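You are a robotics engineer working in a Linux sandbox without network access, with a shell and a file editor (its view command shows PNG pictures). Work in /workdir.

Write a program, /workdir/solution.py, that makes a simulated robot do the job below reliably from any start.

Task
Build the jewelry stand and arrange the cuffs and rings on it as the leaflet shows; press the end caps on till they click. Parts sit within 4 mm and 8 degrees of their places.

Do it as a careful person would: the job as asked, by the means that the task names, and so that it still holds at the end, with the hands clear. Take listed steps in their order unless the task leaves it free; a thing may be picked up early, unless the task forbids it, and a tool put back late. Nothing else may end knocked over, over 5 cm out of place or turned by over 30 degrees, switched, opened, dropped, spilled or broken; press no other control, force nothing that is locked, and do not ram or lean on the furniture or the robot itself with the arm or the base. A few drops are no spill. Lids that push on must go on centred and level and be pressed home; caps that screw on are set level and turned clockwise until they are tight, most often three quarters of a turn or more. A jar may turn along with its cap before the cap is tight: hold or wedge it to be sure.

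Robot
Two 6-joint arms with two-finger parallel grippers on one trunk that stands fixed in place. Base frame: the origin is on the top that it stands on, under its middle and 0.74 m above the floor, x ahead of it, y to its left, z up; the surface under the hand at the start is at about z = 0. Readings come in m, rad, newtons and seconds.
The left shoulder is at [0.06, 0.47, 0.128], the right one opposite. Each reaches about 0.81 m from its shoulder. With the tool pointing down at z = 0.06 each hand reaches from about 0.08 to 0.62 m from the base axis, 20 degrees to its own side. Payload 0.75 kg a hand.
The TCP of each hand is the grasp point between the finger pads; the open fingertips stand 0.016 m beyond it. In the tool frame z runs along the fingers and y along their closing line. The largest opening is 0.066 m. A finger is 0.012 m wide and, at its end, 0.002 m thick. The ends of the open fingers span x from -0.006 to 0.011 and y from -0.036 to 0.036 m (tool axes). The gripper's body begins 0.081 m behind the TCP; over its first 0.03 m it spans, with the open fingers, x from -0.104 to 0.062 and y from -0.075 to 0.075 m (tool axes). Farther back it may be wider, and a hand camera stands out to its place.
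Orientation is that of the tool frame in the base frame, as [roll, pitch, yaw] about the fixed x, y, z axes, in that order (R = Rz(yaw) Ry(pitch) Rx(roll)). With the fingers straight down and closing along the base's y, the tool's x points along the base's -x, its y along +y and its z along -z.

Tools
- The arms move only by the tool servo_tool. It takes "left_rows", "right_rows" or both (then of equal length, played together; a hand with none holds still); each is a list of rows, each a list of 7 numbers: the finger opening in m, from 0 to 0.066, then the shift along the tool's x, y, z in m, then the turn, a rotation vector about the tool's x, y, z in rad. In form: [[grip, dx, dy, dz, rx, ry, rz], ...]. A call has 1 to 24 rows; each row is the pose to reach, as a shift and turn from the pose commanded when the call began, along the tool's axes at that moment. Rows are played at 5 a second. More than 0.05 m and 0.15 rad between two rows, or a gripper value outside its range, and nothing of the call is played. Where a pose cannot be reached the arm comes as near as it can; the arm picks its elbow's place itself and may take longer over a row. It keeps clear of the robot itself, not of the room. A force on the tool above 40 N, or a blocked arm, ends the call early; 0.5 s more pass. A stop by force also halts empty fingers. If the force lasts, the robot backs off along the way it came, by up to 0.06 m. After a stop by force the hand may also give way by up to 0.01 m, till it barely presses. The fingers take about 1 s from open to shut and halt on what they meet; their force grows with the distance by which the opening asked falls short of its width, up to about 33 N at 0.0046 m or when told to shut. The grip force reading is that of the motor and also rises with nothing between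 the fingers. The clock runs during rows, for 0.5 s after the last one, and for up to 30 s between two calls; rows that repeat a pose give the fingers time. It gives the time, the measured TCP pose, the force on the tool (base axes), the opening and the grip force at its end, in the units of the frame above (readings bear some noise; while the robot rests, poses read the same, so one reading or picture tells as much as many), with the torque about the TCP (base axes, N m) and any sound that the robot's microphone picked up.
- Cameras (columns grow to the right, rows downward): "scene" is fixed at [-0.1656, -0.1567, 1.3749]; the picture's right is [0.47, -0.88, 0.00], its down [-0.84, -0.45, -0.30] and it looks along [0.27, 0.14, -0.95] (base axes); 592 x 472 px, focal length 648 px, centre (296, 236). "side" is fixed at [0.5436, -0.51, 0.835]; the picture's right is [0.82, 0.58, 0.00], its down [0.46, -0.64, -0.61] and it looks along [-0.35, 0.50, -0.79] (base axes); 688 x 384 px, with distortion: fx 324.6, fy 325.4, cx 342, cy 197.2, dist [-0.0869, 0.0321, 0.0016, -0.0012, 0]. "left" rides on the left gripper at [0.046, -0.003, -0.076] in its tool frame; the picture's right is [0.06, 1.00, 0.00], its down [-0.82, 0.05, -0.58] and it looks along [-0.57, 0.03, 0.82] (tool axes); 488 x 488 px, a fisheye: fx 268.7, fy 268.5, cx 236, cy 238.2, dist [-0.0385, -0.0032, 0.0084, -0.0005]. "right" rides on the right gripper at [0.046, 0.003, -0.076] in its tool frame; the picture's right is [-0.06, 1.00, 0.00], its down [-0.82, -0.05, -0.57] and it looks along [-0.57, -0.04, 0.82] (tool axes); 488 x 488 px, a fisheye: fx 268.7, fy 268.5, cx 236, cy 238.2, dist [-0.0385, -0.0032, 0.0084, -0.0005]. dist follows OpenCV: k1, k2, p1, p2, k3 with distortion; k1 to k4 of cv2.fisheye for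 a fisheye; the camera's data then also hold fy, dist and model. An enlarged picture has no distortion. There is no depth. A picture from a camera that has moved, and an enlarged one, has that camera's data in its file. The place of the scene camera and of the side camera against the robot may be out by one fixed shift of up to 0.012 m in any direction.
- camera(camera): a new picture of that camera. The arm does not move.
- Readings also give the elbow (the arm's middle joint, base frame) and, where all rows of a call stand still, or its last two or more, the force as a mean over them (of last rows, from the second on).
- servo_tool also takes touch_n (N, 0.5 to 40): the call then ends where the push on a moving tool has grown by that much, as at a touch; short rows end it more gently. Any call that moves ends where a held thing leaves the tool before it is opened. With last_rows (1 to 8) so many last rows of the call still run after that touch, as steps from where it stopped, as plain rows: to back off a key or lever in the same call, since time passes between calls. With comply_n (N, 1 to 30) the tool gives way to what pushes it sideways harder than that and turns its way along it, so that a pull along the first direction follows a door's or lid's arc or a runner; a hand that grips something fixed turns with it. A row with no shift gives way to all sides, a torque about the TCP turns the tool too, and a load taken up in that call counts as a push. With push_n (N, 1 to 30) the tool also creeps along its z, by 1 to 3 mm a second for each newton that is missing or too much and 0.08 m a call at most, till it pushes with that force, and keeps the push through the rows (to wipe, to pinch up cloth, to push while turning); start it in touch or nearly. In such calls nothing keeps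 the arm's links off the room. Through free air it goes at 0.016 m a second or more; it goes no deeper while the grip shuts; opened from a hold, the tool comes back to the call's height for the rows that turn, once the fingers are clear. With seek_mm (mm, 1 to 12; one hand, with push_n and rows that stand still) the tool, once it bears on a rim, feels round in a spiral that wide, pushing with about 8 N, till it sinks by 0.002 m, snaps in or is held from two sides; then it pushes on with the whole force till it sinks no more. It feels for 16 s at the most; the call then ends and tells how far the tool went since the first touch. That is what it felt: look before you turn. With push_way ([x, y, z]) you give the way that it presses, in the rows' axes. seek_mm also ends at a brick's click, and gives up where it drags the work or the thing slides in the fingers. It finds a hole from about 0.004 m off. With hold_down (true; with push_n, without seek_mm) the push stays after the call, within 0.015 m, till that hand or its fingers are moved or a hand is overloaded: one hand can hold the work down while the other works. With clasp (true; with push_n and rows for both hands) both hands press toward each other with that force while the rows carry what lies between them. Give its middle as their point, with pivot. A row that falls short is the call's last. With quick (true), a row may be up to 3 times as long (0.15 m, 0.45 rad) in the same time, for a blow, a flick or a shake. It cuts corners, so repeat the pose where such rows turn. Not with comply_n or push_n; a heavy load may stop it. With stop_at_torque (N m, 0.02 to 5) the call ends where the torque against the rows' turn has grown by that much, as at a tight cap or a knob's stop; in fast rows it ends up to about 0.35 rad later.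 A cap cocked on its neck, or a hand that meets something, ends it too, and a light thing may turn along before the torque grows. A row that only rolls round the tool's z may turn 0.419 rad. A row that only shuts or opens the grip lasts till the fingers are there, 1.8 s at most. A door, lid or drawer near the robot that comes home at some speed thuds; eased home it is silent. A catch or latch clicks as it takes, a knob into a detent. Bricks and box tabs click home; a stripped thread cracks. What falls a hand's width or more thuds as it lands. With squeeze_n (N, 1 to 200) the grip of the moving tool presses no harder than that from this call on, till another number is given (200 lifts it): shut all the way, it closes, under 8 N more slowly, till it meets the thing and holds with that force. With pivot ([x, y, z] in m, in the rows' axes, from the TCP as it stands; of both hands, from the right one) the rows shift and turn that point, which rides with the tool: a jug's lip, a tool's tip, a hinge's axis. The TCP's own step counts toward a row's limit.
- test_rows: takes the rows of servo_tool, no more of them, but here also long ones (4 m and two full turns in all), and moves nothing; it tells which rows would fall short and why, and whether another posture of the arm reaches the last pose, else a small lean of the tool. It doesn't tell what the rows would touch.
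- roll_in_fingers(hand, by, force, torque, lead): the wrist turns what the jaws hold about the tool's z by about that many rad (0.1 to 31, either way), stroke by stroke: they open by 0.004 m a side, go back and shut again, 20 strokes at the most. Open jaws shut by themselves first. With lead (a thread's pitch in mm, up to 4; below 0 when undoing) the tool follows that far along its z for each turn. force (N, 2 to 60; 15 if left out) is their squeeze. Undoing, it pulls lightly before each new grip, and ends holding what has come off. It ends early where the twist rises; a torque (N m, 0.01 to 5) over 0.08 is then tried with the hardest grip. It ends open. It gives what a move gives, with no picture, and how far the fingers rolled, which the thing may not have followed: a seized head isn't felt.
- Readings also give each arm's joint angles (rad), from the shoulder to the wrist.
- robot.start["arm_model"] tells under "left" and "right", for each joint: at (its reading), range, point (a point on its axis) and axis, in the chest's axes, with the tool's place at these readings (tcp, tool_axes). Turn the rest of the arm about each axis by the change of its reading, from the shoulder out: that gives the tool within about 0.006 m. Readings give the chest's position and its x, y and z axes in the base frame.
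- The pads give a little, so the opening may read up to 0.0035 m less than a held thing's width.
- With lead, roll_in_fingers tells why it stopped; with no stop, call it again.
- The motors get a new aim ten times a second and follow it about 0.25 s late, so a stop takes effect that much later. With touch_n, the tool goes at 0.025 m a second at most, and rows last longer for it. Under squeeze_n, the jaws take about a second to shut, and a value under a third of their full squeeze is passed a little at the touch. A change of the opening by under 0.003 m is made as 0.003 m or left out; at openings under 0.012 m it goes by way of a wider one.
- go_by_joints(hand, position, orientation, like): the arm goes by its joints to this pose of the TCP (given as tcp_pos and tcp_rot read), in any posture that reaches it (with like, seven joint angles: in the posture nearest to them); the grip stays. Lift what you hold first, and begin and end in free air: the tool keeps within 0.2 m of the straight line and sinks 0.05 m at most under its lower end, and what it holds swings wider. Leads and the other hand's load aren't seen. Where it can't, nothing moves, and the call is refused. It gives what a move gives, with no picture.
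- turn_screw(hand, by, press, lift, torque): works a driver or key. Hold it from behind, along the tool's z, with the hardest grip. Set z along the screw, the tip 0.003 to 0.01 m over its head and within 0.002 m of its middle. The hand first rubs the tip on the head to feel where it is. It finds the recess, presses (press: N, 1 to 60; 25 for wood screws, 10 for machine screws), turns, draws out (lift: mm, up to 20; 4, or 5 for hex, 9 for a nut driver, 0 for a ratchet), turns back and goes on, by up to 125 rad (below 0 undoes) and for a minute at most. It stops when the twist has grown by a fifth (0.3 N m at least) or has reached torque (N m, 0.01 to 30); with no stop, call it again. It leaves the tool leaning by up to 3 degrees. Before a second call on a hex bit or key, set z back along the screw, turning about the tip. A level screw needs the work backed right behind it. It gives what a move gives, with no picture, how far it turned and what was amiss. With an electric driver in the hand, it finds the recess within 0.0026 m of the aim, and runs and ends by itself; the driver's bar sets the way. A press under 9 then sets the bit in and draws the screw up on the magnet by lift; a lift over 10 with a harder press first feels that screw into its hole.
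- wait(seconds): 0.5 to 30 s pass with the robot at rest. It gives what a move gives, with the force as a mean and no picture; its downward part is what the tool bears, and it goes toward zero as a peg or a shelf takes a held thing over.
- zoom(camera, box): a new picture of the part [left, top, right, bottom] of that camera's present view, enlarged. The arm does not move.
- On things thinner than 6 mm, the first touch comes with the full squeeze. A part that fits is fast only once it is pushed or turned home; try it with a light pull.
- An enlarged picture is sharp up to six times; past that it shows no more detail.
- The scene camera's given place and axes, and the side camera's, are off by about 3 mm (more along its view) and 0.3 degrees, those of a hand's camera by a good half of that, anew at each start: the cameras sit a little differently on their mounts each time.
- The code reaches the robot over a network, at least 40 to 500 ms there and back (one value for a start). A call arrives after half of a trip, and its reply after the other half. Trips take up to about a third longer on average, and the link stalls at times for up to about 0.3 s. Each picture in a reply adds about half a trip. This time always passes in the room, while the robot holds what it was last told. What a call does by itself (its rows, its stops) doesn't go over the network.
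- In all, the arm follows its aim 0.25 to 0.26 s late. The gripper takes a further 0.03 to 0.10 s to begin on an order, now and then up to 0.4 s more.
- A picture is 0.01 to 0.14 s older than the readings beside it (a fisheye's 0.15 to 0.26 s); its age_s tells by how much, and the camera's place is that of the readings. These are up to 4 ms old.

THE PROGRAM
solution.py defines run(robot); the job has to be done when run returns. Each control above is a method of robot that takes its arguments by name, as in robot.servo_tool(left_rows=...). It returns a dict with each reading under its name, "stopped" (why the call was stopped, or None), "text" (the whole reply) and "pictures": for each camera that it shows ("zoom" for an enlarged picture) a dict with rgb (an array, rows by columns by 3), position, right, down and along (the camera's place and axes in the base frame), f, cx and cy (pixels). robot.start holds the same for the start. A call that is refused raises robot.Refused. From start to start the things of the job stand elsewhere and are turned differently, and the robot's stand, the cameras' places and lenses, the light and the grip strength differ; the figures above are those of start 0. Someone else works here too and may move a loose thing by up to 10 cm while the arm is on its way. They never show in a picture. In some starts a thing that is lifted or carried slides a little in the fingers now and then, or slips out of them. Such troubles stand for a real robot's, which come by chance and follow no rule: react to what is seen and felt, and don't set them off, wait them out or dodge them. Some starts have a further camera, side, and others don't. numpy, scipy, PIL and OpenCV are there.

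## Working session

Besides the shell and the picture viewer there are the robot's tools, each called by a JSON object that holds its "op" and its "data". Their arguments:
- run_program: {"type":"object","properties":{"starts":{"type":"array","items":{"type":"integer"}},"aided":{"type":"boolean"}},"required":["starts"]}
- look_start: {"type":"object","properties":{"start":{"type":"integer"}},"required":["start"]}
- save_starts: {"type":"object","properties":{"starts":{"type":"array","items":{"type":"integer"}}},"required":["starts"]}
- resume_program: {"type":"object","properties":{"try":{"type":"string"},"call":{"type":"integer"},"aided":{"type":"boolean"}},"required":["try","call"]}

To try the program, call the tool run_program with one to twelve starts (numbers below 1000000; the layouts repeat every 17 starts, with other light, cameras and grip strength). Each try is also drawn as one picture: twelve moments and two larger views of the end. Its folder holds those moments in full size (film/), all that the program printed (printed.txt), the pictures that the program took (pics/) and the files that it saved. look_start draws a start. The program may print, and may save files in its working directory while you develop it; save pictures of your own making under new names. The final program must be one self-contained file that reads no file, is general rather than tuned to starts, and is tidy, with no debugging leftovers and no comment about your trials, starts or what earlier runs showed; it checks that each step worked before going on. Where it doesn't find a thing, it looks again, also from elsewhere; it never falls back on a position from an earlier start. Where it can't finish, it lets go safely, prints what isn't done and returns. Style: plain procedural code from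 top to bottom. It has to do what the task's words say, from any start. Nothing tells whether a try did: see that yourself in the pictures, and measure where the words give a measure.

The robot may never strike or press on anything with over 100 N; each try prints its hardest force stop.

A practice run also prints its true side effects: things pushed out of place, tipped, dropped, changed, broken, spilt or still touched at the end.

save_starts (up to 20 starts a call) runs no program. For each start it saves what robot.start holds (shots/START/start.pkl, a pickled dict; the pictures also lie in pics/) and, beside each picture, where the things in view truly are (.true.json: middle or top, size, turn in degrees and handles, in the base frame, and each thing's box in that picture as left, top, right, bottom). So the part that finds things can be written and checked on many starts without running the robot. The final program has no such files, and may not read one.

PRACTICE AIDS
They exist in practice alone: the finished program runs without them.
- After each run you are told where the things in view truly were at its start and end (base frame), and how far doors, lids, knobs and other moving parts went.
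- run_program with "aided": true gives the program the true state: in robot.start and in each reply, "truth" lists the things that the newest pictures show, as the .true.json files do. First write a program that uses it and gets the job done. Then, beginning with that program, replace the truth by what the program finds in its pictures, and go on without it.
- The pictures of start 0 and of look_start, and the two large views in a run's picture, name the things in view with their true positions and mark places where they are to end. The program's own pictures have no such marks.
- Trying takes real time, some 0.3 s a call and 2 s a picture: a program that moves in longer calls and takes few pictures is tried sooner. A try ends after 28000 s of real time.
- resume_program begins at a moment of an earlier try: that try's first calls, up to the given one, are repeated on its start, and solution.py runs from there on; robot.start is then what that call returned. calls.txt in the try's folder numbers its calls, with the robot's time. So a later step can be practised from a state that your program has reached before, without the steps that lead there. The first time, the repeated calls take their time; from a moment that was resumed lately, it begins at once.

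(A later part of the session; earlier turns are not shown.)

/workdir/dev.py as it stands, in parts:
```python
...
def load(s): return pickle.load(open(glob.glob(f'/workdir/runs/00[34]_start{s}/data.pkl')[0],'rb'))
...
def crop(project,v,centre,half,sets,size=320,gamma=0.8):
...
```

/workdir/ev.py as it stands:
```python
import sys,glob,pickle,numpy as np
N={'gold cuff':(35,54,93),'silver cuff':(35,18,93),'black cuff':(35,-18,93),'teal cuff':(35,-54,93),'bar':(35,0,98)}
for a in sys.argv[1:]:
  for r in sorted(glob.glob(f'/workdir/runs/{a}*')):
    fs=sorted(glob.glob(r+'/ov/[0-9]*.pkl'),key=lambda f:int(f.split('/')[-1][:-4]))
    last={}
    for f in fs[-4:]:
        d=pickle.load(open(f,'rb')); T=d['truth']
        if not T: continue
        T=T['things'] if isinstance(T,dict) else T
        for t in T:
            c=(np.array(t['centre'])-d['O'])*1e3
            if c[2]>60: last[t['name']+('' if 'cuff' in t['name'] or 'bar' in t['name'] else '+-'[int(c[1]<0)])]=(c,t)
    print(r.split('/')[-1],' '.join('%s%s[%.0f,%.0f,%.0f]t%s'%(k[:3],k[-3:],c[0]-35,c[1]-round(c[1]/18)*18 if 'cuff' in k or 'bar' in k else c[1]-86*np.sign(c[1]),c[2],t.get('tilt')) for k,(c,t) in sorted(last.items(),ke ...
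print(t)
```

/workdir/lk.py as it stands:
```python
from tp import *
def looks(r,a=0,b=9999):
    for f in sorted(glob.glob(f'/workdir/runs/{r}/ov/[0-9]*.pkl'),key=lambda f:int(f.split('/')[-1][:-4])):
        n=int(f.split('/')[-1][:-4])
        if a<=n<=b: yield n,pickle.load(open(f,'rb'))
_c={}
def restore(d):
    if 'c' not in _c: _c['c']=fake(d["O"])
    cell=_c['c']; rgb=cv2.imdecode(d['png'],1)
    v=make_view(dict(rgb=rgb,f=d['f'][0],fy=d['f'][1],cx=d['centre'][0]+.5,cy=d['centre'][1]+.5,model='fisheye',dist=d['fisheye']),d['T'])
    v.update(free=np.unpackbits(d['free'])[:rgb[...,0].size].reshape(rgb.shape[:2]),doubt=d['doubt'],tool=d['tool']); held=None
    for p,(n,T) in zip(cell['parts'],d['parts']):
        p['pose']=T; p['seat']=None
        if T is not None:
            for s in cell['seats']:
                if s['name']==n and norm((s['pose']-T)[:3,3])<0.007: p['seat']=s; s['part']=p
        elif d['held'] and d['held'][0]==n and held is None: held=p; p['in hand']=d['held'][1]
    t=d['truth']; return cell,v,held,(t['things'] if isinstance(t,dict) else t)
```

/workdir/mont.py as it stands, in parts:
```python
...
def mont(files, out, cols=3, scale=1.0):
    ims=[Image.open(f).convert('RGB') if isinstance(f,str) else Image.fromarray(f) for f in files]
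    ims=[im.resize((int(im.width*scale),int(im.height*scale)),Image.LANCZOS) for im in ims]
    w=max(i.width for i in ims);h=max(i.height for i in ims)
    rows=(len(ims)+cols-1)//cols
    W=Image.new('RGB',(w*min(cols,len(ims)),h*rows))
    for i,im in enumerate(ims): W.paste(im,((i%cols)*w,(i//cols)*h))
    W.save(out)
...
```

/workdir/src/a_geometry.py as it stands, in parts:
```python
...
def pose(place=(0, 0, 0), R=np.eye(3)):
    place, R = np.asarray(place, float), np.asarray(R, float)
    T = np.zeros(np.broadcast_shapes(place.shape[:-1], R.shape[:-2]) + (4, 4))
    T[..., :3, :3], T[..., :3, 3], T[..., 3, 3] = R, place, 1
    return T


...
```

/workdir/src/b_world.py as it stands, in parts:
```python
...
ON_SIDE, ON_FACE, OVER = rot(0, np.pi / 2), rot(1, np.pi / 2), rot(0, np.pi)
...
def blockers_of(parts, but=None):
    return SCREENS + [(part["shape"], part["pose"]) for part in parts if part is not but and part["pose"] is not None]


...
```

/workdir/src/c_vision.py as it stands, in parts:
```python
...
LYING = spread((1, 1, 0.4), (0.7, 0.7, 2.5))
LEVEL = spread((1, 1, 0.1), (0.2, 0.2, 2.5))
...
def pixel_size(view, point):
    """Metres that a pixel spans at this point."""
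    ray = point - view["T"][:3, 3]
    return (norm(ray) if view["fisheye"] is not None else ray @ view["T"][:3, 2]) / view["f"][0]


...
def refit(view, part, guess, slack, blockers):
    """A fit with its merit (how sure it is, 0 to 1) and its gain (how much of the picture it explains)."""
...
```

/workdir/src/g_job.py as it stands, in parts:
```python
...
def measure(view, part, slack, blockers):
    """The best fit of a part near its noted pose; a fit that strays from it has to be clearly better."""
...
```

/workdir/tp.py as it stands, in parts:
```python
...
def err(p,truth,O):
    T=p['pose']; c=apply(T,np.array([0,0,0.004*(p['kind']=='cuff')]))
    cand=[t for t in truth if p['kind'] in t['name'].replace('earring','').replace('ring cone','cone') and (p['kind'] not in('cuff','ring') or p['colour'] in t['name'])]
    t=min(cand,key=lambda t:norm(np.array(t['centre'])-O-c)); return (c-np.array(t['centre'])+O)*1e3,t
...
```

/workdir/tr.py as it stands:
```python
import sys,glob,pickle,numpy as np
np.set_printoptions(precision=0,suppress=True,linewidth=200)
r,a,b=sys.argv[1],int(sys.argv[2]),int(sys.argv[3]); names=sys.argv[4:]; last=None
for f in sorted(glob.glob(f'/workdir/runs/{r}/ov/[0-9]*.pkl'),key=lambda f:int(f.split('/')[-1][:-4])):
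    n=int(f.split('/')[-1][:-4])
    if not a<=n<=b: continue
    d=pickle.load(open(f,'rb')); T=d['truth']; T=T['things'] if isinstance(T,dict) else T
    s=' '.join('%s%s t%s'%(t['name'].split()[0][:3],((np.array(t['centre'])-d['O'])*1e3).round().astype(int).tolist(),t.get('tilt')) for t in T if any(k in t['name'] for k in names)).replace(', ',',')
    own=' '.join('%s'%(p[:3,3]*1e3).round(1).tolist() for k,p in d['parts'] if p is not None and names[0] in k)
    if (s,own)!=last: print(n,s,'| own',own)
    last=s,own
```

```bash
cd /workdir; python3 ev.py 029 | head -8 | cut -c1-420; python3 st.py 029 | cut -c1-1100
```

```text
029_start1037 braap+[1,-2,137]t179 walht+[1,-2,71]t1 braap-[1,-1,123]t0 walht-[1,-1,71]t0 velbar[-0,-2,98]t15
029_start1038 walht+[-0,1,71]t0 walht-[-1,1,71]t0
029_start1042 braap+[-0,0,123]t0 walht+[-0,0,71]t0 braap-[-0,0,123]t0 walht-[-0,0,71]t0 goluff[-2,1,93]t3 blauff[-2,1,93]t3 teauff[-1,1,93]t3 siluff[-1,-2,93]t3 velbar[-0,1,98]t15
029_start1045 braap+[-0,0,123]t0 walht+[-0,0,71]t0 braap-[-0,0,123]t0 walht-[-0,0,71]t0 goluff[2,0,93]t2 blauff[1,-2,93]t3 teauff[1,1,93]t3 siluff[2,0,93]t3 velbar[-0,-1,98]t14
029_start1047 braap+[-0,0,123]t0 walht+[-0,0,71]t0 braap-[-0,1,123]t0 walht-[-0,1,71]t0 goluff[-0,0,93]t1 blauff[1,-1,93]t1 teauff[1,-2,93]t11 siluff[-0,2,93]t0 velbar[-0,1,98]t45
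029_start1049 braap+[-1,0,123]t0 walht+[-1,0,71]t0 braap-[-0,0,123]t0 walht-[-0,0,71]t0 goluff[2,0,93]t3 blauff[3,-0,93]t1 teauff[1,-2,93]t3 siluff[3,1,93]t0 velbar[-0,1,98]t15
029_start1050 braap+[-1,0,123]t0 walht+[-1,0,71]t0 braap-[-0,0,123]t0 walht-[-0,0,71]t0 goluff[-0,-1,93]t3 blauff[1,0,93]t3 teauff[1,-1,93]t3 siluff[1,0,93]t3 velbar[-1,-1,98]t15
029_start1052 braap+[-0,0,123]t0 walht+[-0,0,71]t0 braap-[-0,0,123]t0 walht-[-0,0,71]t0 goluff[2,0,93]t3 blauff[2,1,93]t3 teauff[1,0,93]t3 siluff[2,-1,93]t3 velbar[-0,0,98]t75
029_start1037 uprL@65:13,-0 uprL@120:-1 barL@160:-1 capL@201: 
   REPLY 215 stopped in row 7 (left hand): the held thing left the tool; the commanded pose is now the measured one ['stopped in row 7 (left hand): the h
   
   SETBACK 215 the left arm was stopped: stopped in row 7 (left hand): the held thing left the tool; the commanded pose is now the me
   s233 capL@233: 
   SETBACK 236 the gold cap lies the other way round
   s253 capL@253: 
   SETBACK 257 the gold cap isn't where it was
   s275 capL@275:-0 LOST@279 LOST@283 press@317:0,PT11 capL*@346: 
   SETBACK 351 the gold cap lies the other way round
   s368 capL@368: 
   SETBACK 371 the gold cap lies the other way round
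   s388 capL*@388: 
   SETBACK 391 the gold cap lies the other way round
   s408 capL@408:10,10,10,10,10,10,10,10,10,10,10,10,10,10,0 
   SETBACK 571 the gold cap doesn't go in
   s604 capL@604:10,10,10,10,10,10,10,10,10,10,10,10,10,10,1 
   SETBACK 769 the gold cap doesn't go in
   s804 capL@804:10,10,10,10,10,10,10,10,10,10,10,9,10,10,1 
   SETBACK 956 the gold cap doesn't go in
   s989 capL@989:10,10,10,10,10,10,10,10,10,10,10,10,10,10,0 
   SETBACK 1132 the gold cap doesn't go in
   s1164 capL@1164:10,10,10,10,10,10,10,10,10,10,10,10,10,10,0 
   SETBACK 1318 the gold cap doesn't go in
   s1351 capL@1351:10,10,10,10,10,10,10,10,10,11,11,11,10,10,0 
   SETBACK 1505 the gold cap doesn't go in
   2172 END calls 1528 cpu 94 real 2241
029_start1038 uprL@72:11,-1 uprL@117:1 barL@161: 
   REPLY 172 stopped in row 13 (left hand): the held thing left the tool; the commanded pose is now the measured one ['heard: thud', 'stopped in row 13 (
   
   SETBACK 172 the left arm was stopped: stopped in row 13 (left hand): the held thing left the tool; the commanded pose is now the m
   s191 none:velvetbar 
   SETBACK 233 no velvet bar is in sight
   s249 none:velvetbar 
   SETBACK 292 no velvet bar is in sight
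   s308 none:velvetbar 
   SETBACK 350 no velvet bar is in sight
   s366 none:velvetbar 
   SETBACK 408 no velvet bar is in sight
   s424 none:velvetbar 
   SETBACK 466 no velvet bar is in sight
   s482 none:velvetbar 
   SETBACK 524 no velvet bar is in sight
   s540 none:velvetbar 
   SETBACK 582 no velvet bar is in sight
   s598 none:velvetbar 
   SETBACK 640 no velvet bar is in sight
   2016 END calls 644 cpu 932 real 2225
029_start1042 uprL@65:11,11,11,0 uprR*@141:-0 uprR@175:-0 barL@218:-1 capR@277:0 press@316:0,PT15 capL@343:10,10,1 press@396:2,PT22 cufL@426:6 cufR@460:45,5 LOST@468 cufR@514:5 cufR@559:5 conR@597:12,3 conR@638:-1 rinR@676:1 rinR@728:0 rinR@772:-0 rinR@821:0 disL@863:0 1535 END calls 939 cpu 125 real 1625
029_start1045 s15 uprR@67:-2 
   SETBACK 88 the walnut upright isn't seen in the hand
   
   SETBACK 102 the right hand has met something
   s139 uprR@139:-1 
   SETBACK 172 the right hand has met something
   
   SETBACK 182 the right hand has met something
   s224 uprR@224:-0 uprL@272:0 barL@308:0 capR@350:0 press@390:1,PT15 capL@418:-0 press@464:1,PT11 cufR@496:7 cufR@557:5 cufR@599:3 LOST@603 LOST@608 cufR@643: 
   REPLY 654 stopped in row 16 (right hand): the held thing left the tool; the commanded pose is now the measured one ['heard: thud', 'stopped in row 16 
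   
   SETBACK 654 the right arm was stopped: stopped in row 16 (right hand): the held thing left the tool; the commanded pose is now the
   s673 cufR@673:4 
   SETBACK 712 the teal cuff isn't where it was
   s731 conR@731:0 conR@766:-1 rinR@800: 
   SETBACK 803 the gold ring isn't where it was
   s821 rinR@821:0 rinR@875:2 rinR@924:0 rinR@980:-1 disL@1025:-0 1581 END calls 1098 cpu 126 real 1620
029_start1047 uprR@64:3 uprL@98:10,-1 barL@142: 
   SETBACK 145 the velvet bar isn't where it was
   s161 barL@161:-0 LOST@165 LOST@169 capR@200:1 press@235:1,PT17 capL@267:1 press@306:1,PT15 cufR*@331:0 cufL@360:5 cufR@404:4 cufR@447:5 cufR@490:2 conR@531:-0 conR@564:-1 rinR@607:0 rinR@651:0,LOOSE 
   SETBACK 697 no way to take the silver ring
   s714 rinR@714:0 LOST@720 rinR@754:2 disR@794:-0 
   inspect teal cuff False 0.63/0.59/7 0.69/0.65/6 0.67/0.57/6 0.67/0.59/6 0.69/0.63/6 0.79/0.70/5 0.74/0.57/3 0.75/0.69/5 [ 1. -0.5 0.6] err[-1.3 -0.5 -0.1] tilt 19/4
   STR-@862: 
   inspect black cuff False 0.70/0.67/8 0.62/0.52/7 0.65/0.62/6 0.63/0.61/6 0.70/0.67/8 0.59/0.55/6 0.61/0.56/5 0.63/0.60/6 [1.1 0.6 0.4] err[-0.3 0.6 -0.2] tilt 7/1
   
   inspect teal cuff False 0.69/0.65/7 0.62/0.53/6 0.64/0.55/6 0.68/0.65/6 0.68/0.61/6 0.82/0.80/5 0.87/0.84/3 0.73/0.64/5 [ 0.8 -0.9 0.3] err[-0.3 0.1 -0.3] tilt 13/12
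   STR-@922: STR-@954: 
   inspect black cuff False 0.65/0.59/8 0.64/0.59/7 0.62/0.57/6 0.62/0.60/6 0.67/0.55/8 0.60/0.58/6 0.60/0.52/5 0.64/0.61/6 [0.1 0.1 0.3] err[ 0.7 0.1 -0.3] tilt 9/8
   
   inspect teal cuff False 0.60/0.58/7 0.66/0.61/6 0.67/0.59/6 0.65/0.61/6 0.69/0.62/6 0.78/0.68/5 0.81/0.63/3 0.76/0.68/5 [ 1.3 -0.5 0.1] err[-0.6 0.5 -0.5] tilt 13/3
   STR-@1017: STR-@1053: 
   inspect teal cuff False 0.65/0.61/7 0.64/0.56/6 0.66/0.65/6 0.68/0.64/6 0.68/0.63/6 0.83/0.80/5 0.87/0.84/3 0.76/0.71/5 [ 0.5 -1.1 0.2] err[ 0.3 0.9 -0.3] tilt 11/11
   1841 END calls 1125 cpu 168 real 1823
029_start1049 s16 none:blackcuff uprL@98:-0 uprL@136:-1 barL@170:-0 capL@211:-1 press@250:1,PT19 capL@280:1 press@321:1,PT20 cufR*@349:1 cufL@377:5 cufR@424:4 cufR@478:6 cufR@519:3 conR@564:11,11,10,2 conR@637:-1 rinR@673:-0 rinR@717:-0 rinR@758:-0 rinR@792:-1 LOST@798 disL@838:-0 
   inspect black cuff False 0.80/0.76/8 0.66/0.57/7 0.69/0.63/6 0.65/0.61/6 0.74/0.69/8 0.65/0.60/6 0.65/0.59/5 0.65/0.62/6 [2. 0.9 0.2] err[-0.5 -0.1 -0.4] tilt 7/3
   
   inspect teal cuff False 0.71/0.67/7 0.72/0.67/6 0.69/0.60/6 0.71/0.60/6 0.67/0.63/6 0.81/0.74/5 0.80/0.69/3 0.73/0.65/5 [1.2 0.4 0.5] err[-2.2 -0.6 -0.3] tilt 21/3
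   STR-@926: STR-@955: 
   inspect black cuff False 0.80/0.76/8 0.73/0.66/7 0.69/0.65/6 0.67/0.59/6 0.72/0.67/8 0.63/0.60/6 0.63/0.58/5 0.65/0.60/6 [3. 0.4 0.2] err[-0.5 0.4 -0.3] tilt 7/1
   
   inspect teal cuff False 0.73/0.68/7 0.63/0.54/6 0.60/0.44/6 0.69/0.67/6 0.66/0.56/6 0.80/0.77/5 0.85/0.80/3 0.69/0.50/5 [ 1. -1.7 0.1] err[ 1.1 0.3 -0.5] tilt 15/15
   STR-@1018: STR-@1054: 
   inspect black cuff False 0.80/0.76/8 0.71/0.63/7 0.71/0.67/6 0.65/0.61/6 0.71/0.67/8 0.64/0.62/6 0.64/0.57/5 0.65/0.59/6 [3.4 0.1 0.3] err[-0.1 0.2 -0.2] tilt 7/2
   STR-@1119: 1875 END calls 1196 cpu 206 real 1880
029_start1050 uprL@67:-0 uprL@95:-1 barL@130:-0 capL@169:10,1 press@208:2,PT16 capL@238:0 press@275:1,PT16 cufL@302:5 cufL@335:4 cufR@381:4 cufR@423:6 conR@459:12,0 conR@504:-0 rinR@533:-0 rinR@575:-0 rinR@617:-0 rinR@659:-1 disL@702:-1 1295 END calls 769 cpu 88 real 1353
029_start1052 s14 uprL@65:-0 uprL@98:-1 barL@134:-0 LOST@137 LOST@141 capR@173:7,7,7,8,-1 press@241:1,PT22 capL@268:10,1 press@309:0,PT13 cufR*@336:0 cufL@366:5 cufR*@408:0 cufL@439:4 cufL@490:5 cufR@529:6 conR@573:1 conR@615:-1 rinR@653:0 rinR@692:1 rinR@737:0 LOST@744 rinR@785:-0 disL@833:-0 1401 END calls 906 cpu 116 real 1473
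```

```bash
cd /workdir && awk '/PLAN 201/,/PLAN 604/' runs/029_start1037/log.txt | grep -v "glide\|travel" | cut -c1-210 | head -130; python3 tr.py 029_start1037 200 600 cap | cut -c1-200 | uniq -f1 | head -40
```

```text
349 PLAN 201 gold cap left cost 4.0 direct w42 tilts 30 30 0.4s
359   look 205 l sup 0.52 len 0.20  corr [-1.3  0.4 -0.1] [0.1 0.6 1.2] rest [-0.1 -0.4 -0.8  1.1 -0.4  0.2]
359   flip 205 gold cap top 0.36 False
359   sight 205 gold cap 0.89/0.89 0.95/0.95 0.48/0.47 moved [-0.4  0.2 -0.6 -0.1  0.2  0. ] [-159.5  287.6   15.4][ -0.  -0. 165.] err[-0.5  0.6 -0.6] tilt 0/0
362   look 208 l sup 0.69 len 0.25  corr [-1.5  0.9  1.8] [-0.8  0.3 -0.4] rest [-0.  -0.6 -0.4  2.4 -0.8 -1.3]
362   flip 208 gold cap top 0.31 False
362   sight 208 gold cap 0.92/0.89 0.96/0.95 0.45/0.43 moved [-0.  -0.4 -0.4 -0.   0.1 -0.1] [-159.5  287.2   15. ][ -0.  -0. 165.] err[-0.5  0.2 -1. ] tilt 0/0
370     grip 0.0 -> 41.6 23.1
374    REPLY 215 stopped in row 7 (left hand): the held thing left the tool; the commanded pose is now the measured one ['stopped in row 7 (left hand): the held thing left the tool; the commanded pose is now th
374 SETBACK 215 the left arm was stopped: stopped in row 7 (left hand): the held thing left the tool; the commanded pose is now the measured one
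378     grip 20.0 -> 20.0 0.0
383     grip 74.5 -> 65.5 0.0
388 search 233 1s
388    found gold cap [-111.3  281.2   16. ][ -0.  -1. 140.] m0.54 err[-0.3  0.2 -0. ] tilt 1/180
388 PLAN 233 gold cap left cost 4.5 direct w42 tilts 31 30 0.4s
400   look 236 l sup 0.79 len 0.24  corr [-0.1  0.1  1.1] [ 0.5 -0.4 -0.1] rest [-0.5 -0.2 -0.4  1.1 -0.5 -1.6]
400   flip 236 gold cap top 1.13 True
400 SETBACK 236 the gold cap lies the other way round
400   sight 236 gold cap 0.96/0.94 0.98/0.97 0.84/0.82 moved [  -0.7   -0.1   -0.4  138.4 -114.9   -2.7] [-112.   281.    15.6][180.  -1. 140.] err[-1.   0.  -0.4] tilt 179/180
404     grip 59.9 -> 59.9 0.1
410     grip 74.5 -> 65.5 0.1
414 search 253 0s
414 PLAN 253 gold cap left cost 5.4 direct w22 tilts 40 40 0.4s
429   look 257 l sup 0.75 len 0.37  corr [ 0.5 -5.  -0. ] [-1.  -1.  -0.5] rest [ 0.4  0.3  0.2 -0.3  2.8 -0.1]
429 SETBACK 257 the gold cap isn't where it was
429   sight 257 gold cap 0.07/0.06 0.08/0.07 0.10/0.09 0.08/0.07 0.08/0.07 moved [0. 0. 0. 0. 0. 0.] None 
433     grip 40.0 -> 40.0 0.1
439     grip 74.5 -> 65.5 0.0
447 search 275 1s
447    found gold cap [-299.6  159.2    6.9][ -0.   0. 131.] m0.56 err[-0.6  0.2 -0.1] tilt 0/0
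447 PLAN 275 gold cap left cost 3.9 direct w42 tilts 30 30 0.5s
461   look 279 l sup 0.89 len 0.03 LOST corr [ 0.5  0.3 -0.5] [0.4 0.3 0.2] rest [ 0.   0.   0.  -0.   0.2 -0. ]
461   flip 279 gold cap top 0.52 False
461   sight 279 gold cap 0.73/0.70 0.73/0.69 0.46/0.45 moved [ 0.4  0.6 -0.5 -0.  -0.   0.1] [-299.2  159.8    6.4][ -0.   0. 131.] err[-0.2  0.8 -0.6] tilt 0/0
466   look 283 l sup 0.75 len 0.02 LOST corr [0.2 0.9 0. ] [ 0.1  0.1 -0.1] rest [ 0.   0.   0.  -0.   0.2 -0. ]
466   flip 283 gold cap top 0.43 False
466   sight 283 gold cap 0.73/0.73 0.74/0.73 0.45/0.42 moved [-0.5 -0.   0.7 -0.1  0.1 -0.4] [-299.7  159.8    7.1][ -0.   0. 131.] err[-0.7  0.8  0.1] tilt 0/0
472     grip 0.0 -> 41.2 23.0
484   look 292 l sup 0.81 len 0.55  corr [-0.5  1.8 -5.2] [-0.  -0.4  0.4] rest [-0.   0.4 -0.4  0.4 -1.4  4.5]
484   inhand 292 0.93 0.90 0.96 slid [-0.6 -0.   1.   0.  -0.2 -0. ] err[ 0.3 -0.6 -0.7] tilt 0/0
484   aim 0.00 goal [-0.1 -0.4 -0. ] err[ 0.3 -0.6 -0.7] tilt 0/0
493   look 299 l sup 0.82 len 0.53  corr [0.3 1.4 0.7] [-0.1  0.2 -0.2] rest [ 0.   0.2 -0.2  0.1 -2.4  3.2]
493   aim 0.00 goal [-0.1 -0.4 -0. ] err[ 0.4  0.2 -1. ] tilt 0/0
512   lower 313 -0.3 of 9 [ 34.9 -86.9 123.7][  0.  -0. -90.] err[-0.1  0.1 -0.3] tilt 1/1
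513     grip 51.2 -> 51.3 0.0
516   look 317 l sup 0.81 len 0.63  corr [ 1.  -0.3 -0.7] [-0.4  0.  -0.3] rest [-0.   0.5 -0.3 -0.8 -1.9  3.7]
516   flip 317 gold cap seated 0.36 False
516   sight 317 gold cap 0.86/0.69 0.89/0.81 0.45/0.44 moved [ 0.1 -0.1 -0.4 -0.1  0.   0.5] [ 35.  -87.  123.6][  0.  -1. -90.] err[-0.  -0.  -0.4] tilt 1/0
516 PUT gold cap seated [ 35.  -87.  123.6][  0.  -1. -90.]
516 PRESS 317
534   look 323 r sup 0.83 len 0.48  corr [-1.1  0.8  1.3] [-0.3 -0.3 -0.5] rest [ 0.1 -0.  -0.   0.7 -0.4 -1. ]
538   look 327 r sup 0.80 len 0.50  corr [0.1 0.9 0.4] [0.1 0.1 0.3] rest [-0.  -0.1 -0.2  0.5 -1.  -1.2]
544   lower 331 0.5 of 0
549    REPLY 336 None ['heard: snap']
551   pressed True right 16 [ 36.5 -84.3 131.6] 6:[-0.  -0.1  0.1] 11:[-0.7 -0.5 -0.7] 11:[-1.2 -2.4 -1.7] 2:[-2.4 -3.  -0.5]
562   look 346 r sup 0.82 len 0.47  corr [-0.3  0.1 -0.7] [-0.   0.  -0.5] rest [-0.1 -0.2 -0.   0.5 -0.9 -0.5]
562   after press [ 34.7 -86.9 123.9][  1.   1. -90.] err[-0.3 -0.9  0.9] tilt 1/0
562 PLAN 346 gold cap left cost 13.0 VIA [-248.9   20.8   20.7][90.  0.  0.] w22 tilts 40 50 1.8s
578   look 351 l sup 0.77 len 0.31  corr [-2.6  1.2  2.4] [-0.7  1.4 -0.7] rest [ 0.5 -0.8  0.3  2.1 -0.5 -1.9]
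578   flip 351 gold cap top 1.13 True
578 SETBACK 351 the gold cap lies the other way round
578   sight 351 gold cap 0.81/0.78 0.81/0.79 0.97/0.94 moved [   0.7   -0.4   -0.3  138.4 -115.    -2.6] [-111.3  280.7   15.4][ -0.  -1. 140.] err[-0.3 -0.3 -0.6] tilt 1/180
582     grip 40.3 -> 40.3 0.1
588     grip 49.0 -> 49.0 0.2
592 search 368 0s
592 PLAN 368 gold cap left cost 1.9 direct w42 tilts 1 0 0.3s
604   look 371 l sup 0.88 len 0.23  corr [ 1.  -1.   1.2] [ 0.4  0.1 -0. ] rest [ 0.1 -0.8  0.3 -0.7  0.8 -1.3]
604   flip 371 gold cap top 1.14 True
604 SETBACK 371 the gold cap lies the other way round
604   sight 371 gold cap 0.79/0.75 0.80/0.75 0.74/0.71 moved [  -0.1   -0.5    0.2  138.4 -115.1   -2.5] [-111.5  280.2   15.6][180.  -1. 140.] err[-0.5 -0.8 -0.4] tilt 179/180
608     grip 60.3 -> 60.3 0.1
614     grip 58.0 -> 58.0 0.1
619 search 388 0s
619 PLAN 388 gold cap left cost 11.8 VIA [-248.9   20.8   20.7][90.  0. 45.] w22 tilts 40 50 1.7s
632   look 391 l sup 0.80 len 0.30  corr [-4.2 -0.8  2.4] [-0.9  0.2 -0. ] rest [ 0.9 -0.9  0.1  3.2  1.  -2. ]
632   flip 391 gold cap top 1.20 True
632 SETBACK 391 the gold cap lies the other way round
632   sight 391 gold cap 0.81/0.79 0.81/0.79 0.96/0.94 moved [   0.3    0.3   -0.2  138.3 -115.2   -2.5] [-111.2  280.5   15.5][ -0.  -1. 140.] err[-0.2 -0.5 -0.5] tilt 1/180
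636     grip 40.3 -> 40.3 0.0
642     grip 67.0 -> 66.1 0.1
647 search 408 0s
647 PLAN 408 gold cap left cost 1.7 direct w42 tilts 1 0 0.2s
658   look 411 l sup 0.89 len 0.23  corr [ 0.2 -0.8  1.4] [ 1.  -0.1 -0.1] rest [-0.1 -0.7  0.2  0.1  0.8 -1.5]
658   flip 411 gold cap top 1.10 False
658   sight 411 gold cap 0.80/0.75 0.82/0.76 0.74/0.72 moved [-0.2 -0.3  0.2 -0.1 -0.1 -0.1] [-111.4  280.2   15.6][ -0.  -1. 140.] err[-0.4 -0.8 -0.4] tilt 1/180
662   look 414 l sup 0.88 len 0.18  corr [-0.1 -0.9  0.2] [0.  0.1 0. ] rest [-0.2 -0.8  0.2  0.2  1.5 -1.3]
662   flip 414 gold cap top 0.96 False
662   sight 414 gold cap 0.71/0.68 0.73/0.69 0.60/0.57 moved [ 0.1 -0.  -0.  -0.2 -0.1  0.1] [-111.4  280.1   15.6][  0.  -0. 140.] err[-0.4 -0.9 -0.4] tilt 0/180
670     grip 0.0 -> 41.2 23.0
679   look 424 l sup 0.82 len 0.69  corr [-0.4 -2.  -1.9] [ 0.6 -1.1 -0.2] rest [-0.7  0.3  0.2  0.4  1.9  1.7]
679   inhand 424 0.79 0.79 0.78 slid [ 0.1  0.  -0.7  0.   0.2 -0. ] err[-0.6 -0.1  0.4] tilt 0/180
679   aim 0.61 goal [ 0.2 -0.5  0. ] err[-0.6 -0.1  0.4] tilt 0/180
682   look 427 l sup 0.85 len 0.61  corr [-1.5 -0.4  1.4] [-0.2  0.   0.1] rest [-0.5  0.4  0.2  1.7  1.9  0.1]
682   aim 0.77 goal [ 0.2 -0.5  0. ] err[0.  0.4 0.2] tilt 0/179
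696   lower 437 9.9 of 9 [ 35.5  84.6 133.9][-0.  1. 90.] err[-0.5  0.6  0.9] tilt 1/179
705   lower 444 9.7 of 9 [ 35.6  85.  133.6][-0.  0. 90.] err[-0.4  1.   0.6] tilt 1/179
717   lower 453 9.8 of 9 [ 35.2  85.  133.8][-0.  1. 90.] err[0.2 0.  0.8] tilt 1/179
720   look 456 l sup 0.83 len 0.69  corr [ 0.5  0.9 -0.2] [ 0.3  0.2 -0.4] rest [-0.9  0.2  0.4  0.9  0.8  0.3]
720   inhand 456 0.80 0.75 0.81 slid [ 0.   0.  -0.   0.   0.1 -0. ] err[-0.4 -0.2  0.6] tilt 0/180
720   aim 0.67 goal [ 0.2 -0.7  0. ] err[-0.4 -0.2  0.6] tilt 0/180
725   look 460 l sup 0.83 len 0.60  corr [-1.5  0.1 -1. ] [-1.   0.6 -0. ] rest [-0.5  0.   0.2  2.1  0.6  1.2]
725   aim 0.71 goal [ 0.2 -0.7  0. ] err[0.1 0.1 0.3] tilt 0/179
733   lower 466 9.9 of 9 [ 34.3  85.2 133.8][-0.  1. 90.] err[-0.7  0.2  0.8] tilt 1/179
740   lower 471 9.9 of 9 [ 35.1  83.9 133.8][-0.  0. 90.] err[ 0.1 -0.1  0.8] tilt 0/179
751   lower 479 9.8 of 9 [ 35.3  86.9 133.7][-0.  1. 90.] err[ 0.3 -0.1  0.7] tilt 1/179
754   look 482 l sup 0.83 len 0.69  corr [ 0.1  0.2 -0.9] [ 0.1 -0.1 -0.2] rest [-0.7  0.2  0.3  1.6  0.3  1.8]
754   inhand 482 0.79 0.75 0.75 slid [-0.  0.  0.  0.  0. -0.] err[ 0.1 -0.3  0.9] tilt 0/179
754   aim 0.69 goal [ 0.2 -0.8  0. ] err[ 0.1 -0.3  0.9] tilt 0/179
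759   look 486 l sup 0.84 len 0.60  corr [ 0.2 -1.   0.6] [-0.2  0.2  0. ] rest [-0.5 -0.   0.2  1.1  1.2  0.9]
759   aim 0.73 goal [ 0.2 -0.8  0. ] err[-0.7 -0.3  0. ] tilt 0/179
774   lower 497 9.8 of 9 [ 33.4  84.2 133.8][-0.  1. 90.] err[-0.6  0.2  0.8] tilt 1/179
782   lower 503 9.8 of 9 [ 35.7  84.9 133.8][-0.  0. 90.] err[-0.3 -0.1  0.8] tilt 0/179
790   lower 509 9.5 of 9 [ 34.2  87.4 133.5][-0.  0. 90.] err[ 0.2 -0.6  0.5] tilt 0/179
793   look 512 l sup 0.82 len 0.68  corr [-0.   0.2 -0.5] [ 0.4 -0.1 -0.1] rest [-0.9  0.1  0.1  0.9  0.7  1.2]
793   inhand 512 0.80 0.74 0.79 slid [ 0.   0.  -0.   0.   0.2 -0. ] err[-0.6  0.1  0.5] tilt 0/180
793   aim 0.66 goal [ 0.3 -0.9  0. ] err[-0.6  0.1  0.5] tilt 0/180
796   look 515 l sup 0.84 len 0.60  corr [-0.5 -0.3 -1.4] [-0.1 -0.3 -0.3] rest [-0.6  0.3  0.3  1.1  0.9  2.3]
796   aim 0.75 goal [ 0.3 -0.9  0. ] err[-0.4  0.5  0.1] tilt 1/179
809   lower 524 9.8 of 9 [ 34.8  82.5 133.8][-0.  0. 90.] err[-0.2  0.5  0.8] tilt 0/179
821   lower 533 10.1 of 9 [ 37.4  84.7 134.1][-0.  1. 90.] err[-0.6  0.7  1.1] tilt 1/179
833   lower 542 9.9 of 9 [ 33.4  84.7 133.8][-0.  0. 90.] err[-0.6  0.7  0.8] tilt 1/179
836   look 545 l sup 0.83 len 0.69  corr [ 0.6 -0.2  0.1] [ 0.1  0.  -0.2] rest [-0.7  0.4  0.3  0.3  1.   1.8]
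836   inhand 545 0.79 0.77 0.78 slid [-0.   0.  -0.   0.   0.2 -0. ] err[-0.7 -0.2  0.8] tilt 0/179
836   aim 0.73 goal [ 0.3 -1.1  0. ] err[-0.7 -0.2  0.8] tilt 0/179
840   look 548 l sup 0.85 len 0.60  corr [-1.8 -1.5  1. ] [-0.1  0.5 -0. ] rest [-0.6  0.   0.2  2.   2.2  0.4]
840   aim 0.73 goal [ 0.3 -1.1  0. ] err[-0.5 -0.5  0.3] tilt 0/179
853   lower 558 9.9 of 9 [ 36.5  82.4 133.9][-0.  0. 90.] err[-0.5 -0.6  0.9] tilt 1/179
869   lower 570 9.5 of 9 [ 36.1  86.4 133.4][-0.  0. 90.] err[0.1 0.4 0.4] tilt 1/179
870 SETBACK 571 the gold cap doesn't go in
882   look 576 l sup 0.79 len 0.13  corr [0.  2.3 1.9] [-0.6  0.  -0.7] rest [ 0.   0.4  0.7  0.3 -1.8 -1.6]
201 bra[-212,179,12] t12 bra[-159,287,16] t0 | own [-159.1, 287.4, 16.0] [-213.2, 180.3, 7.0]
208 bra[-212,179,12] t12 bra[-159,287,16] t0 | own [-159.5, 287.6, 15.4] [-213.2, 180.3, 7.0]
236 bra[-212,179,12] t12 bra[-111,281,16] t180 | own [-111.3, 281.2, 16.0] [-213.2, 180.3, 7.0]
257 bra[-299,159,7] t0 bra[-111,281,16] t180 | own [-112.0, 281.0, 15.6] [-213.2, 180.3, 7.0]
279 bra[-299,159,7] t0 bra[-111,281,16] t180 | own [-112.0, 281.0, 15.6] [-299.6, 159.2, 6.9]
283 bra[-299,159,7] t0 bra[-111,281,16] t180 | own [-112.0, 281.0, 15.6] [-299.2, 159.8, 6.4]
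292 bra[36,-84,157] t0 bra[-111,281,16] t180 | own [-112.0, 281.0, 15.6]
299 bra[35,-87,139] t0 bra[-111,281,16] t180 | own [-112.0, 281.0, 15.6]
317 bra[35,-87,124] t0 bra[-111,281,16] t180 | own [-112.0, 281.0, 15.6] [34.9, -86.9, 124.0]
323 bra[35,-87,124] t0 bra[-111,281,16] t180 | own [-112.0, 281.0, 15.6] [35.0, -87.0, 123.6]
327 bra[35,-87,124] t0 bra[-111,281,16] t180 | own [-112.0, 281.0, 15.6] [34.8, -86.8, 124.2]
346 bra[35,-86,123] t0 bra[-111,281,16] t180 | own [-112.0, 281.0, 15.6] [33.7, -86.7, 124.1]
351 bra[35,-86,123] t0 bra[-111,281,16] t180 | own [-112.0, 281.0, 15.6] [34.7, -86.9, 123.9]
371 bra[35,-86,123] t0 bra[-111,281,16] t180 | own [-111.3, 280.7, 15.4] [34.7, -86.9, 123.9]
391 bra[35,-86,123] t0 bra[-111,281,16] t180 | own [-111.5, 280.2, 15.6] [34.7, -86.9, 123.9]
411 bra[35,-86,123] t0 bra[-111,281,16] t180 | own [-111.2, 280.5, 15.5] [34.7, -86.9, 123.9]
414 bra[35,-86,123] t0 bra[-111,281,16] t180 | own [-111.4, 280.2, 15.6] [34.7, -86.9, 123.9]
424 bra[35,-86,123] t0 bra[34,87,158] t180 | own [34.7, -86.9, 123.9]
427 bra[35,-86,123] t0 bra[35,84,138] t179 | own [34.7, -86.9, 123.9]
456 bra[35,-86,123] t0 bra[34,85,159] t180 | own [34.7, -86.9, 123.9]
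460 bra[35,-86,123] t0 bra[36,84,137] t179 | own [34.7, -86.9, 123.9]
482 bra[35,-86,123] t0 bra[34,86,162] t179 | own [34.7, -86.9, 123.9]
486 bra[35,-86,123] t0 bra[36,86,138] t179 | own [34.7, -86.9, 123.9]
512 bra[35,-86,123] t0 bra[35,86,161] t180 | own [34.7, -86.9, 123.9]
515 bra[35,-86,123] t0 bra[36,86,137] t179 | own [34.7, -86.9, 123.9]
545 bra[35,-86,123] t0 bra[35,85,159] t179 | own [34.7, -86.9, 123.9]
548 bra[35,-86,123] t0 bra[35,85,139] t179 | own [34.7, -86.9, 123.9]
576 bra[35,-86,123] t0 bra[-248,23,31] t180 | own [34.7, -86.9, 123.9]
580 bra[35,-86,123] t0 bra[-249,20,11] t180 | own [34.7, -86.9, 123.9]
589 bra[35,-86,123] t0 bra[-249,19,7] t180 | own [-248.8, 20.2, 7.0] [34.7, -86.9, 123.9]
```

```bash
cd /workdir && cat > cropcap.py <<'E'
from lk import *
import sys
ims=[]
def add(r,ns):
  for n,d in looks(r):
    if n in ns:
        cell,v,held,truth=restore(d)
        caps=[t for t in truth if 'cap' in t['name']]
        c=min([np.array(t['centre'])-d['O'] for t in caps],key=lambda c:norm(c-d['tool'][:3,3]))
        im=crop(project,v,c,0.035/pixel_size(v,c),[],300,1.0); cv2.putText(im,str(n),(3,15),0,.5,(255,255,255)); ims.append(im)
add('029_start1037',(205,208,236,351,371,391,411,414,424,427,279,292))
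mont(ims,'v/a.png',4)
E
export OMP_NUM_THREADS=1 OPENBLAS_NUM_THREADS=1; python3 cropcap.py
```

```text
(no output)
```

View /workdir/v/a.png

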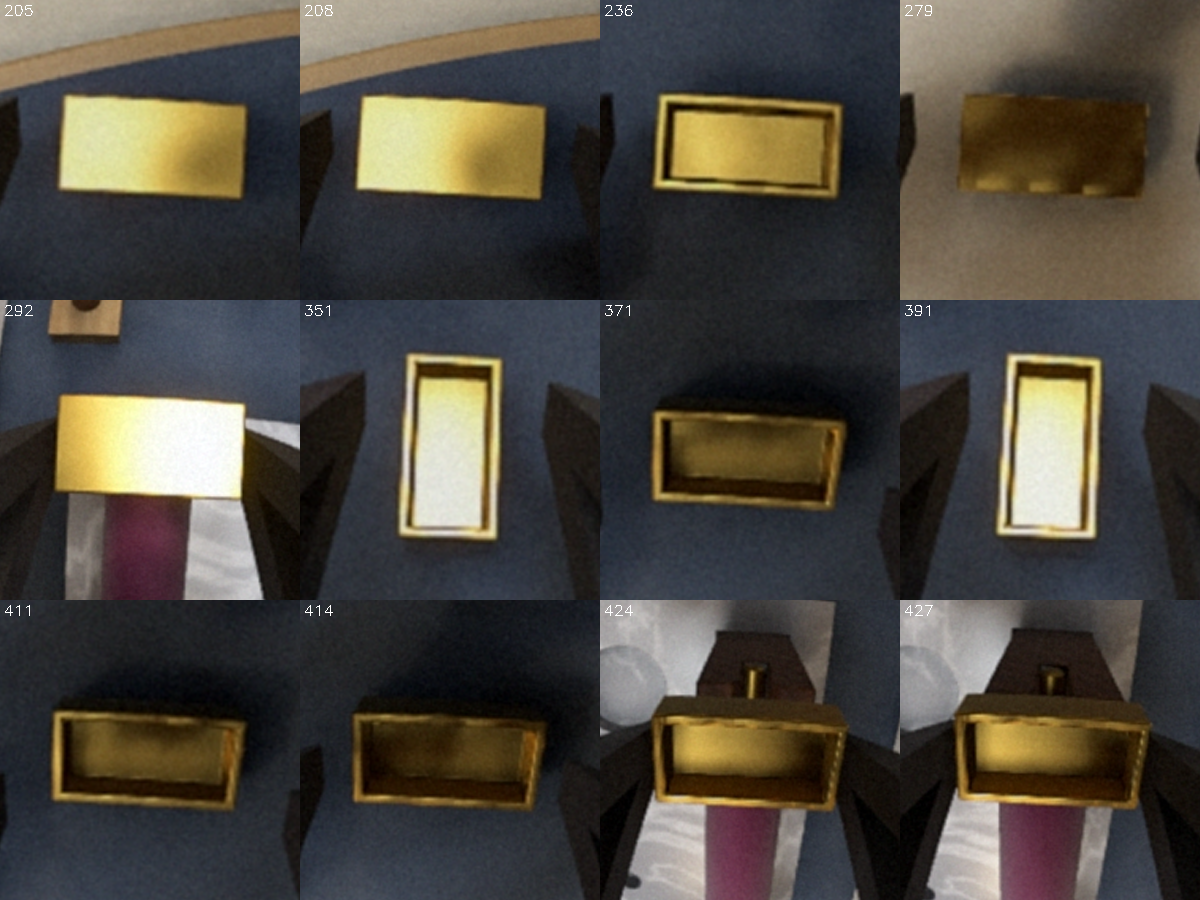

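```bash
cd /workdir && cat > fl.py <<'E'
from lk import *
import sys,re,os
rows=[]
for r in sys.argv[1:]:
  for run in sorted(glob.glob(f'runs/{r}*')):
    run=run.split('/')[-1]
    for l in open(f'runs/{run}/log.txt'):
        m=re.match(r'\d+ +flip (\d+) (\w+ \w+) (\w+) ([-\d.]+) (\w+)',l)
        if not m: continue
        n=int(m[1]); f=f'runs/{run}/ov/{n:03d}.pkl'
        if not os.path.exists(f): continue
        d=pickle.load(open(f,'rb')); cell,v,held,truth=restore(d)
        ps=[p for p in cell['parts'] if p['name']==m[2] and p['pose'] is not None]
        if not ps: continue
        p=min(ps,key=lambda p:norm((p['pose']-d['tool'])[:2,3])); bl=blockers_of(cell['parts'],p)
        res=measure(v,p,LEVEL,bl); p['pose']=res['pose']
        e,t=err(p,truth,d['O']); up=p['pose'][2,2]
        rs=[refit(v,p,T,LYING,bl) for T in (p['pose'],p['pose']@pose(R=OVER))]
        if abs(up)>.7 and (up>0)!=(t['tilt']<90): rs=rs[::-1]
        rows.append((run,n,p['kind'],m[3],t['tilt'],[(x['support'],x['weakest'],x['length'],x['gain']) for x in rs]))
pickle.dump(rows,open(f'v/fl{sys.argv[1]}.pkl','wb'))
E
export OMP_NUM_THREADS=1 OPENBLAS_NUM_THREADS=1; (python3 fl.py 029 & python3 fl.py 028 024 023 ; wait); cat > fl2.py <<'E'
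import pickle,glob,numpy as np
rows=sum([pickle.load(open(f,'rb')) for f in glob.glob('v/fl0*.pkl')],[])
np.set_printoptions(precision=2,suppress=True,linewidth=200)
G={}
for run,n,k,how,tilt,rs in rows: G.setdefault((k,how,int(round(tilt/90)*90)),[]).append((run,n,np.array(rs)))
for key,v in sorted(G.items()):
    A=np.array([x[2] for x in v]); print(key,len(A),'sup',np.median(A[:,:,0],0),'len',np.median(A[:,:,2],0))
    print('    old wrong/right',np.percentile(A[:,1,3]/A[:,0,3],[50,90,100]))
    for th in (.3,.35,.4,.45):
        g=(A[:,:,0]-th)*A[:,:,2]; q=g[:,1]/g[:,0]; print('    lin',th,np.percentile(q,[50,90,100]),v[q.argmax()][:2])
E
python3 fl2.py
```

```text
('cap', 'seated', 0) 38 sup [0.82 0.48] len [0.16 0.28]
    old wrong/right [0.38 0.47 0.65]
    lin 0.3 [0.63 0.7  1.01] ('028_start1022', 350)
    lin 0.35 [0.51 0.58 0.93] ('028_start1022', 350)
    lin 0.4 [0.36 0.45 0.82] ('028_start1022', 350)
    lin 0.45 [0.17 0.29 0.69] ('028_start1022', 350)
('cap', 'top', 0) 81 sup [0.81 0.44] len [0.15 0.3 ]
    old wrong/right [0.34 0.44 0.59]
    lin 0.3 [0.53 0.65 0.83] ('028_start1036', 249)
    lin 0.35 [0.37 0.52 0.72] ('024_start1033', 214)
    lin 0.4 [0.17 0.35 0.6 ] ('024_start1033', 214)
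    lin 0.45 [-0.08  0.14  0.45] ('024_start1033', 214)
('cap', 'top', 180) 22 sup [0.74 0.85] len [0.33 0.17]
    old wrong/right [0.97 1.04 1.2 ]
    lin 0.3 [0.66 0.72 0.74] ('029_start1037', 414)
    lin 0.35 [0.68 0.75 0.79] ('029_start1037', 414)
    lin 0.4 [0.7  0.8  0.86] ('029_start1037', 414)
    lin 0.45 [0.74 0.86 0.97] ('029_start1037', 414)
('cone', 'seated', 0) 36 sup [0.81 0.23] len [0.06 0.11]
    old wrong/right [-0.45 -0.28 -0.06]
    lin 0.3 [-0.25 -0.07  0.14] ('029_start1052', 615)
    lin 0.35 [-0.49 -0.26 -0.1 ] ('029_start1042', 638)
    lin 0.4 [-0.79 -0.52 -0.28] ('029_start1042', 638)
    lin 0.45 [-1.2  -0.81 -0.5 ] ('029_start1049', 637)
('cone', 'top', 0) 72 sup [0.79 0.27] len [0.06 0.11]
    old wrong/right [-0.37 -0.11  0.09]
    lin 0.3 [-0.1   0.19  0.24] ('029_start1047', 534)
    lin 0.35 [-0.33  0.01  0.09] ('024_start1033', 564)
    lin 0.4 [-0.63 -0.23 -0.09] ('029_start1042', 604)
    lin 0.45 [-0.98 -0.52 -0.29] ('029_start1042', 604)
('dish', 'seated', 0) 16 sup [0.59 0.61] len [0.3  0.16]
    old wrong/right [0.77 1.32 1.46]
    lin 0.3 [0.54 0.71 0.75] ('029_start1045', 1064)
    lin 0.35 [0.54 0.74 0.79] ('029_start1045', 1064)
    lin 0.4 [0.53 0.79 0.84] ('024_start1030', 879)
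    lin 0.45 [0.53 0.85 0.97] ('024_start1030', 879)
('dish', 'top', 0) 34 sup [0.68 0.8 ] len [0.41 0.22]
    old wrong/right [0.88 1.16 1.23]
    lin 0.3 [0.68 0.82 0.85] ('029_start1052', 842)
    lin 0.35 [0.7  0.87 0.91] ('029_start1052', 842)
    lin 0.4 [0.73 0.94 0.99] ('029_start1052', 842)
    lin 0.45 [0.78 1.04 1.11] ('029_start1052', 842)
('upright', 'seated', 0) 38 sup [0.74 0.63] len [0.29 0.22]
    old wrong/right [0.53 0.94 1.09]
    lin 0.3 [0.55 0.76 0.93] ('024_start1034', 105)
    lin 0.35 [0.52 0.75 0.93] ('024_start1034', 105)
    lin 0.4 [0.48 0.74 0.95] ('024_start1034', 105)
    lin 0.45 [0.44 0.72 0.96] ('024_start1034', 105)
('upright', 'side', 90) 7 sup [0.79 0.66] len [0.41 0.42]
    old wrong/right [0.7  0.84 0.91]
    lin 0.3 [0.78 0.85 0.88] ('028_start1022', 164)
    lin 0.35 [0.75 0.83 0.86] ('028_start1022', 164)
    lin 0.4 [0.72 0.8  0.84] ('028_start1022', 164)
    lin 0.45 [0.67 0.76 0.82] ('028_start1022', 164)
('upright', 'top', 0) 63 sup [0.67 0.56] len [0.28 0.22]
    old wrong/right [0.54 1.11 1.51]
    lin 0.3 [0.51 0.91 1.14] ('029_start1047', 71)
    lin 0.35 [0.48 0.92 1.18] ('029_start1047', 71)
    lin 0.4 [0.44 0.93 1.25] ('029_start1047', 71)
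    lin 0.45 [0.39 0.95 1.36] ('029_start1047', 71)
('upright', 'top', 90) 23 sup [0.73 0.63] len [0.37 0.33]
    old wrong/right [0.64 0.76 0.8 ]
    lin 0.3 [0.64 0.7  0.74] ('029_start1042', 175)
    lin 0.35 [0.61 0.67 0.72] ('029_start1042', 175)
    lin 0.4 [0.58 0.65 0.71] ('029_start1042', 175)
    lin 0.45 [0.54 0.62 0.68] ('029_start1042', 175)
```

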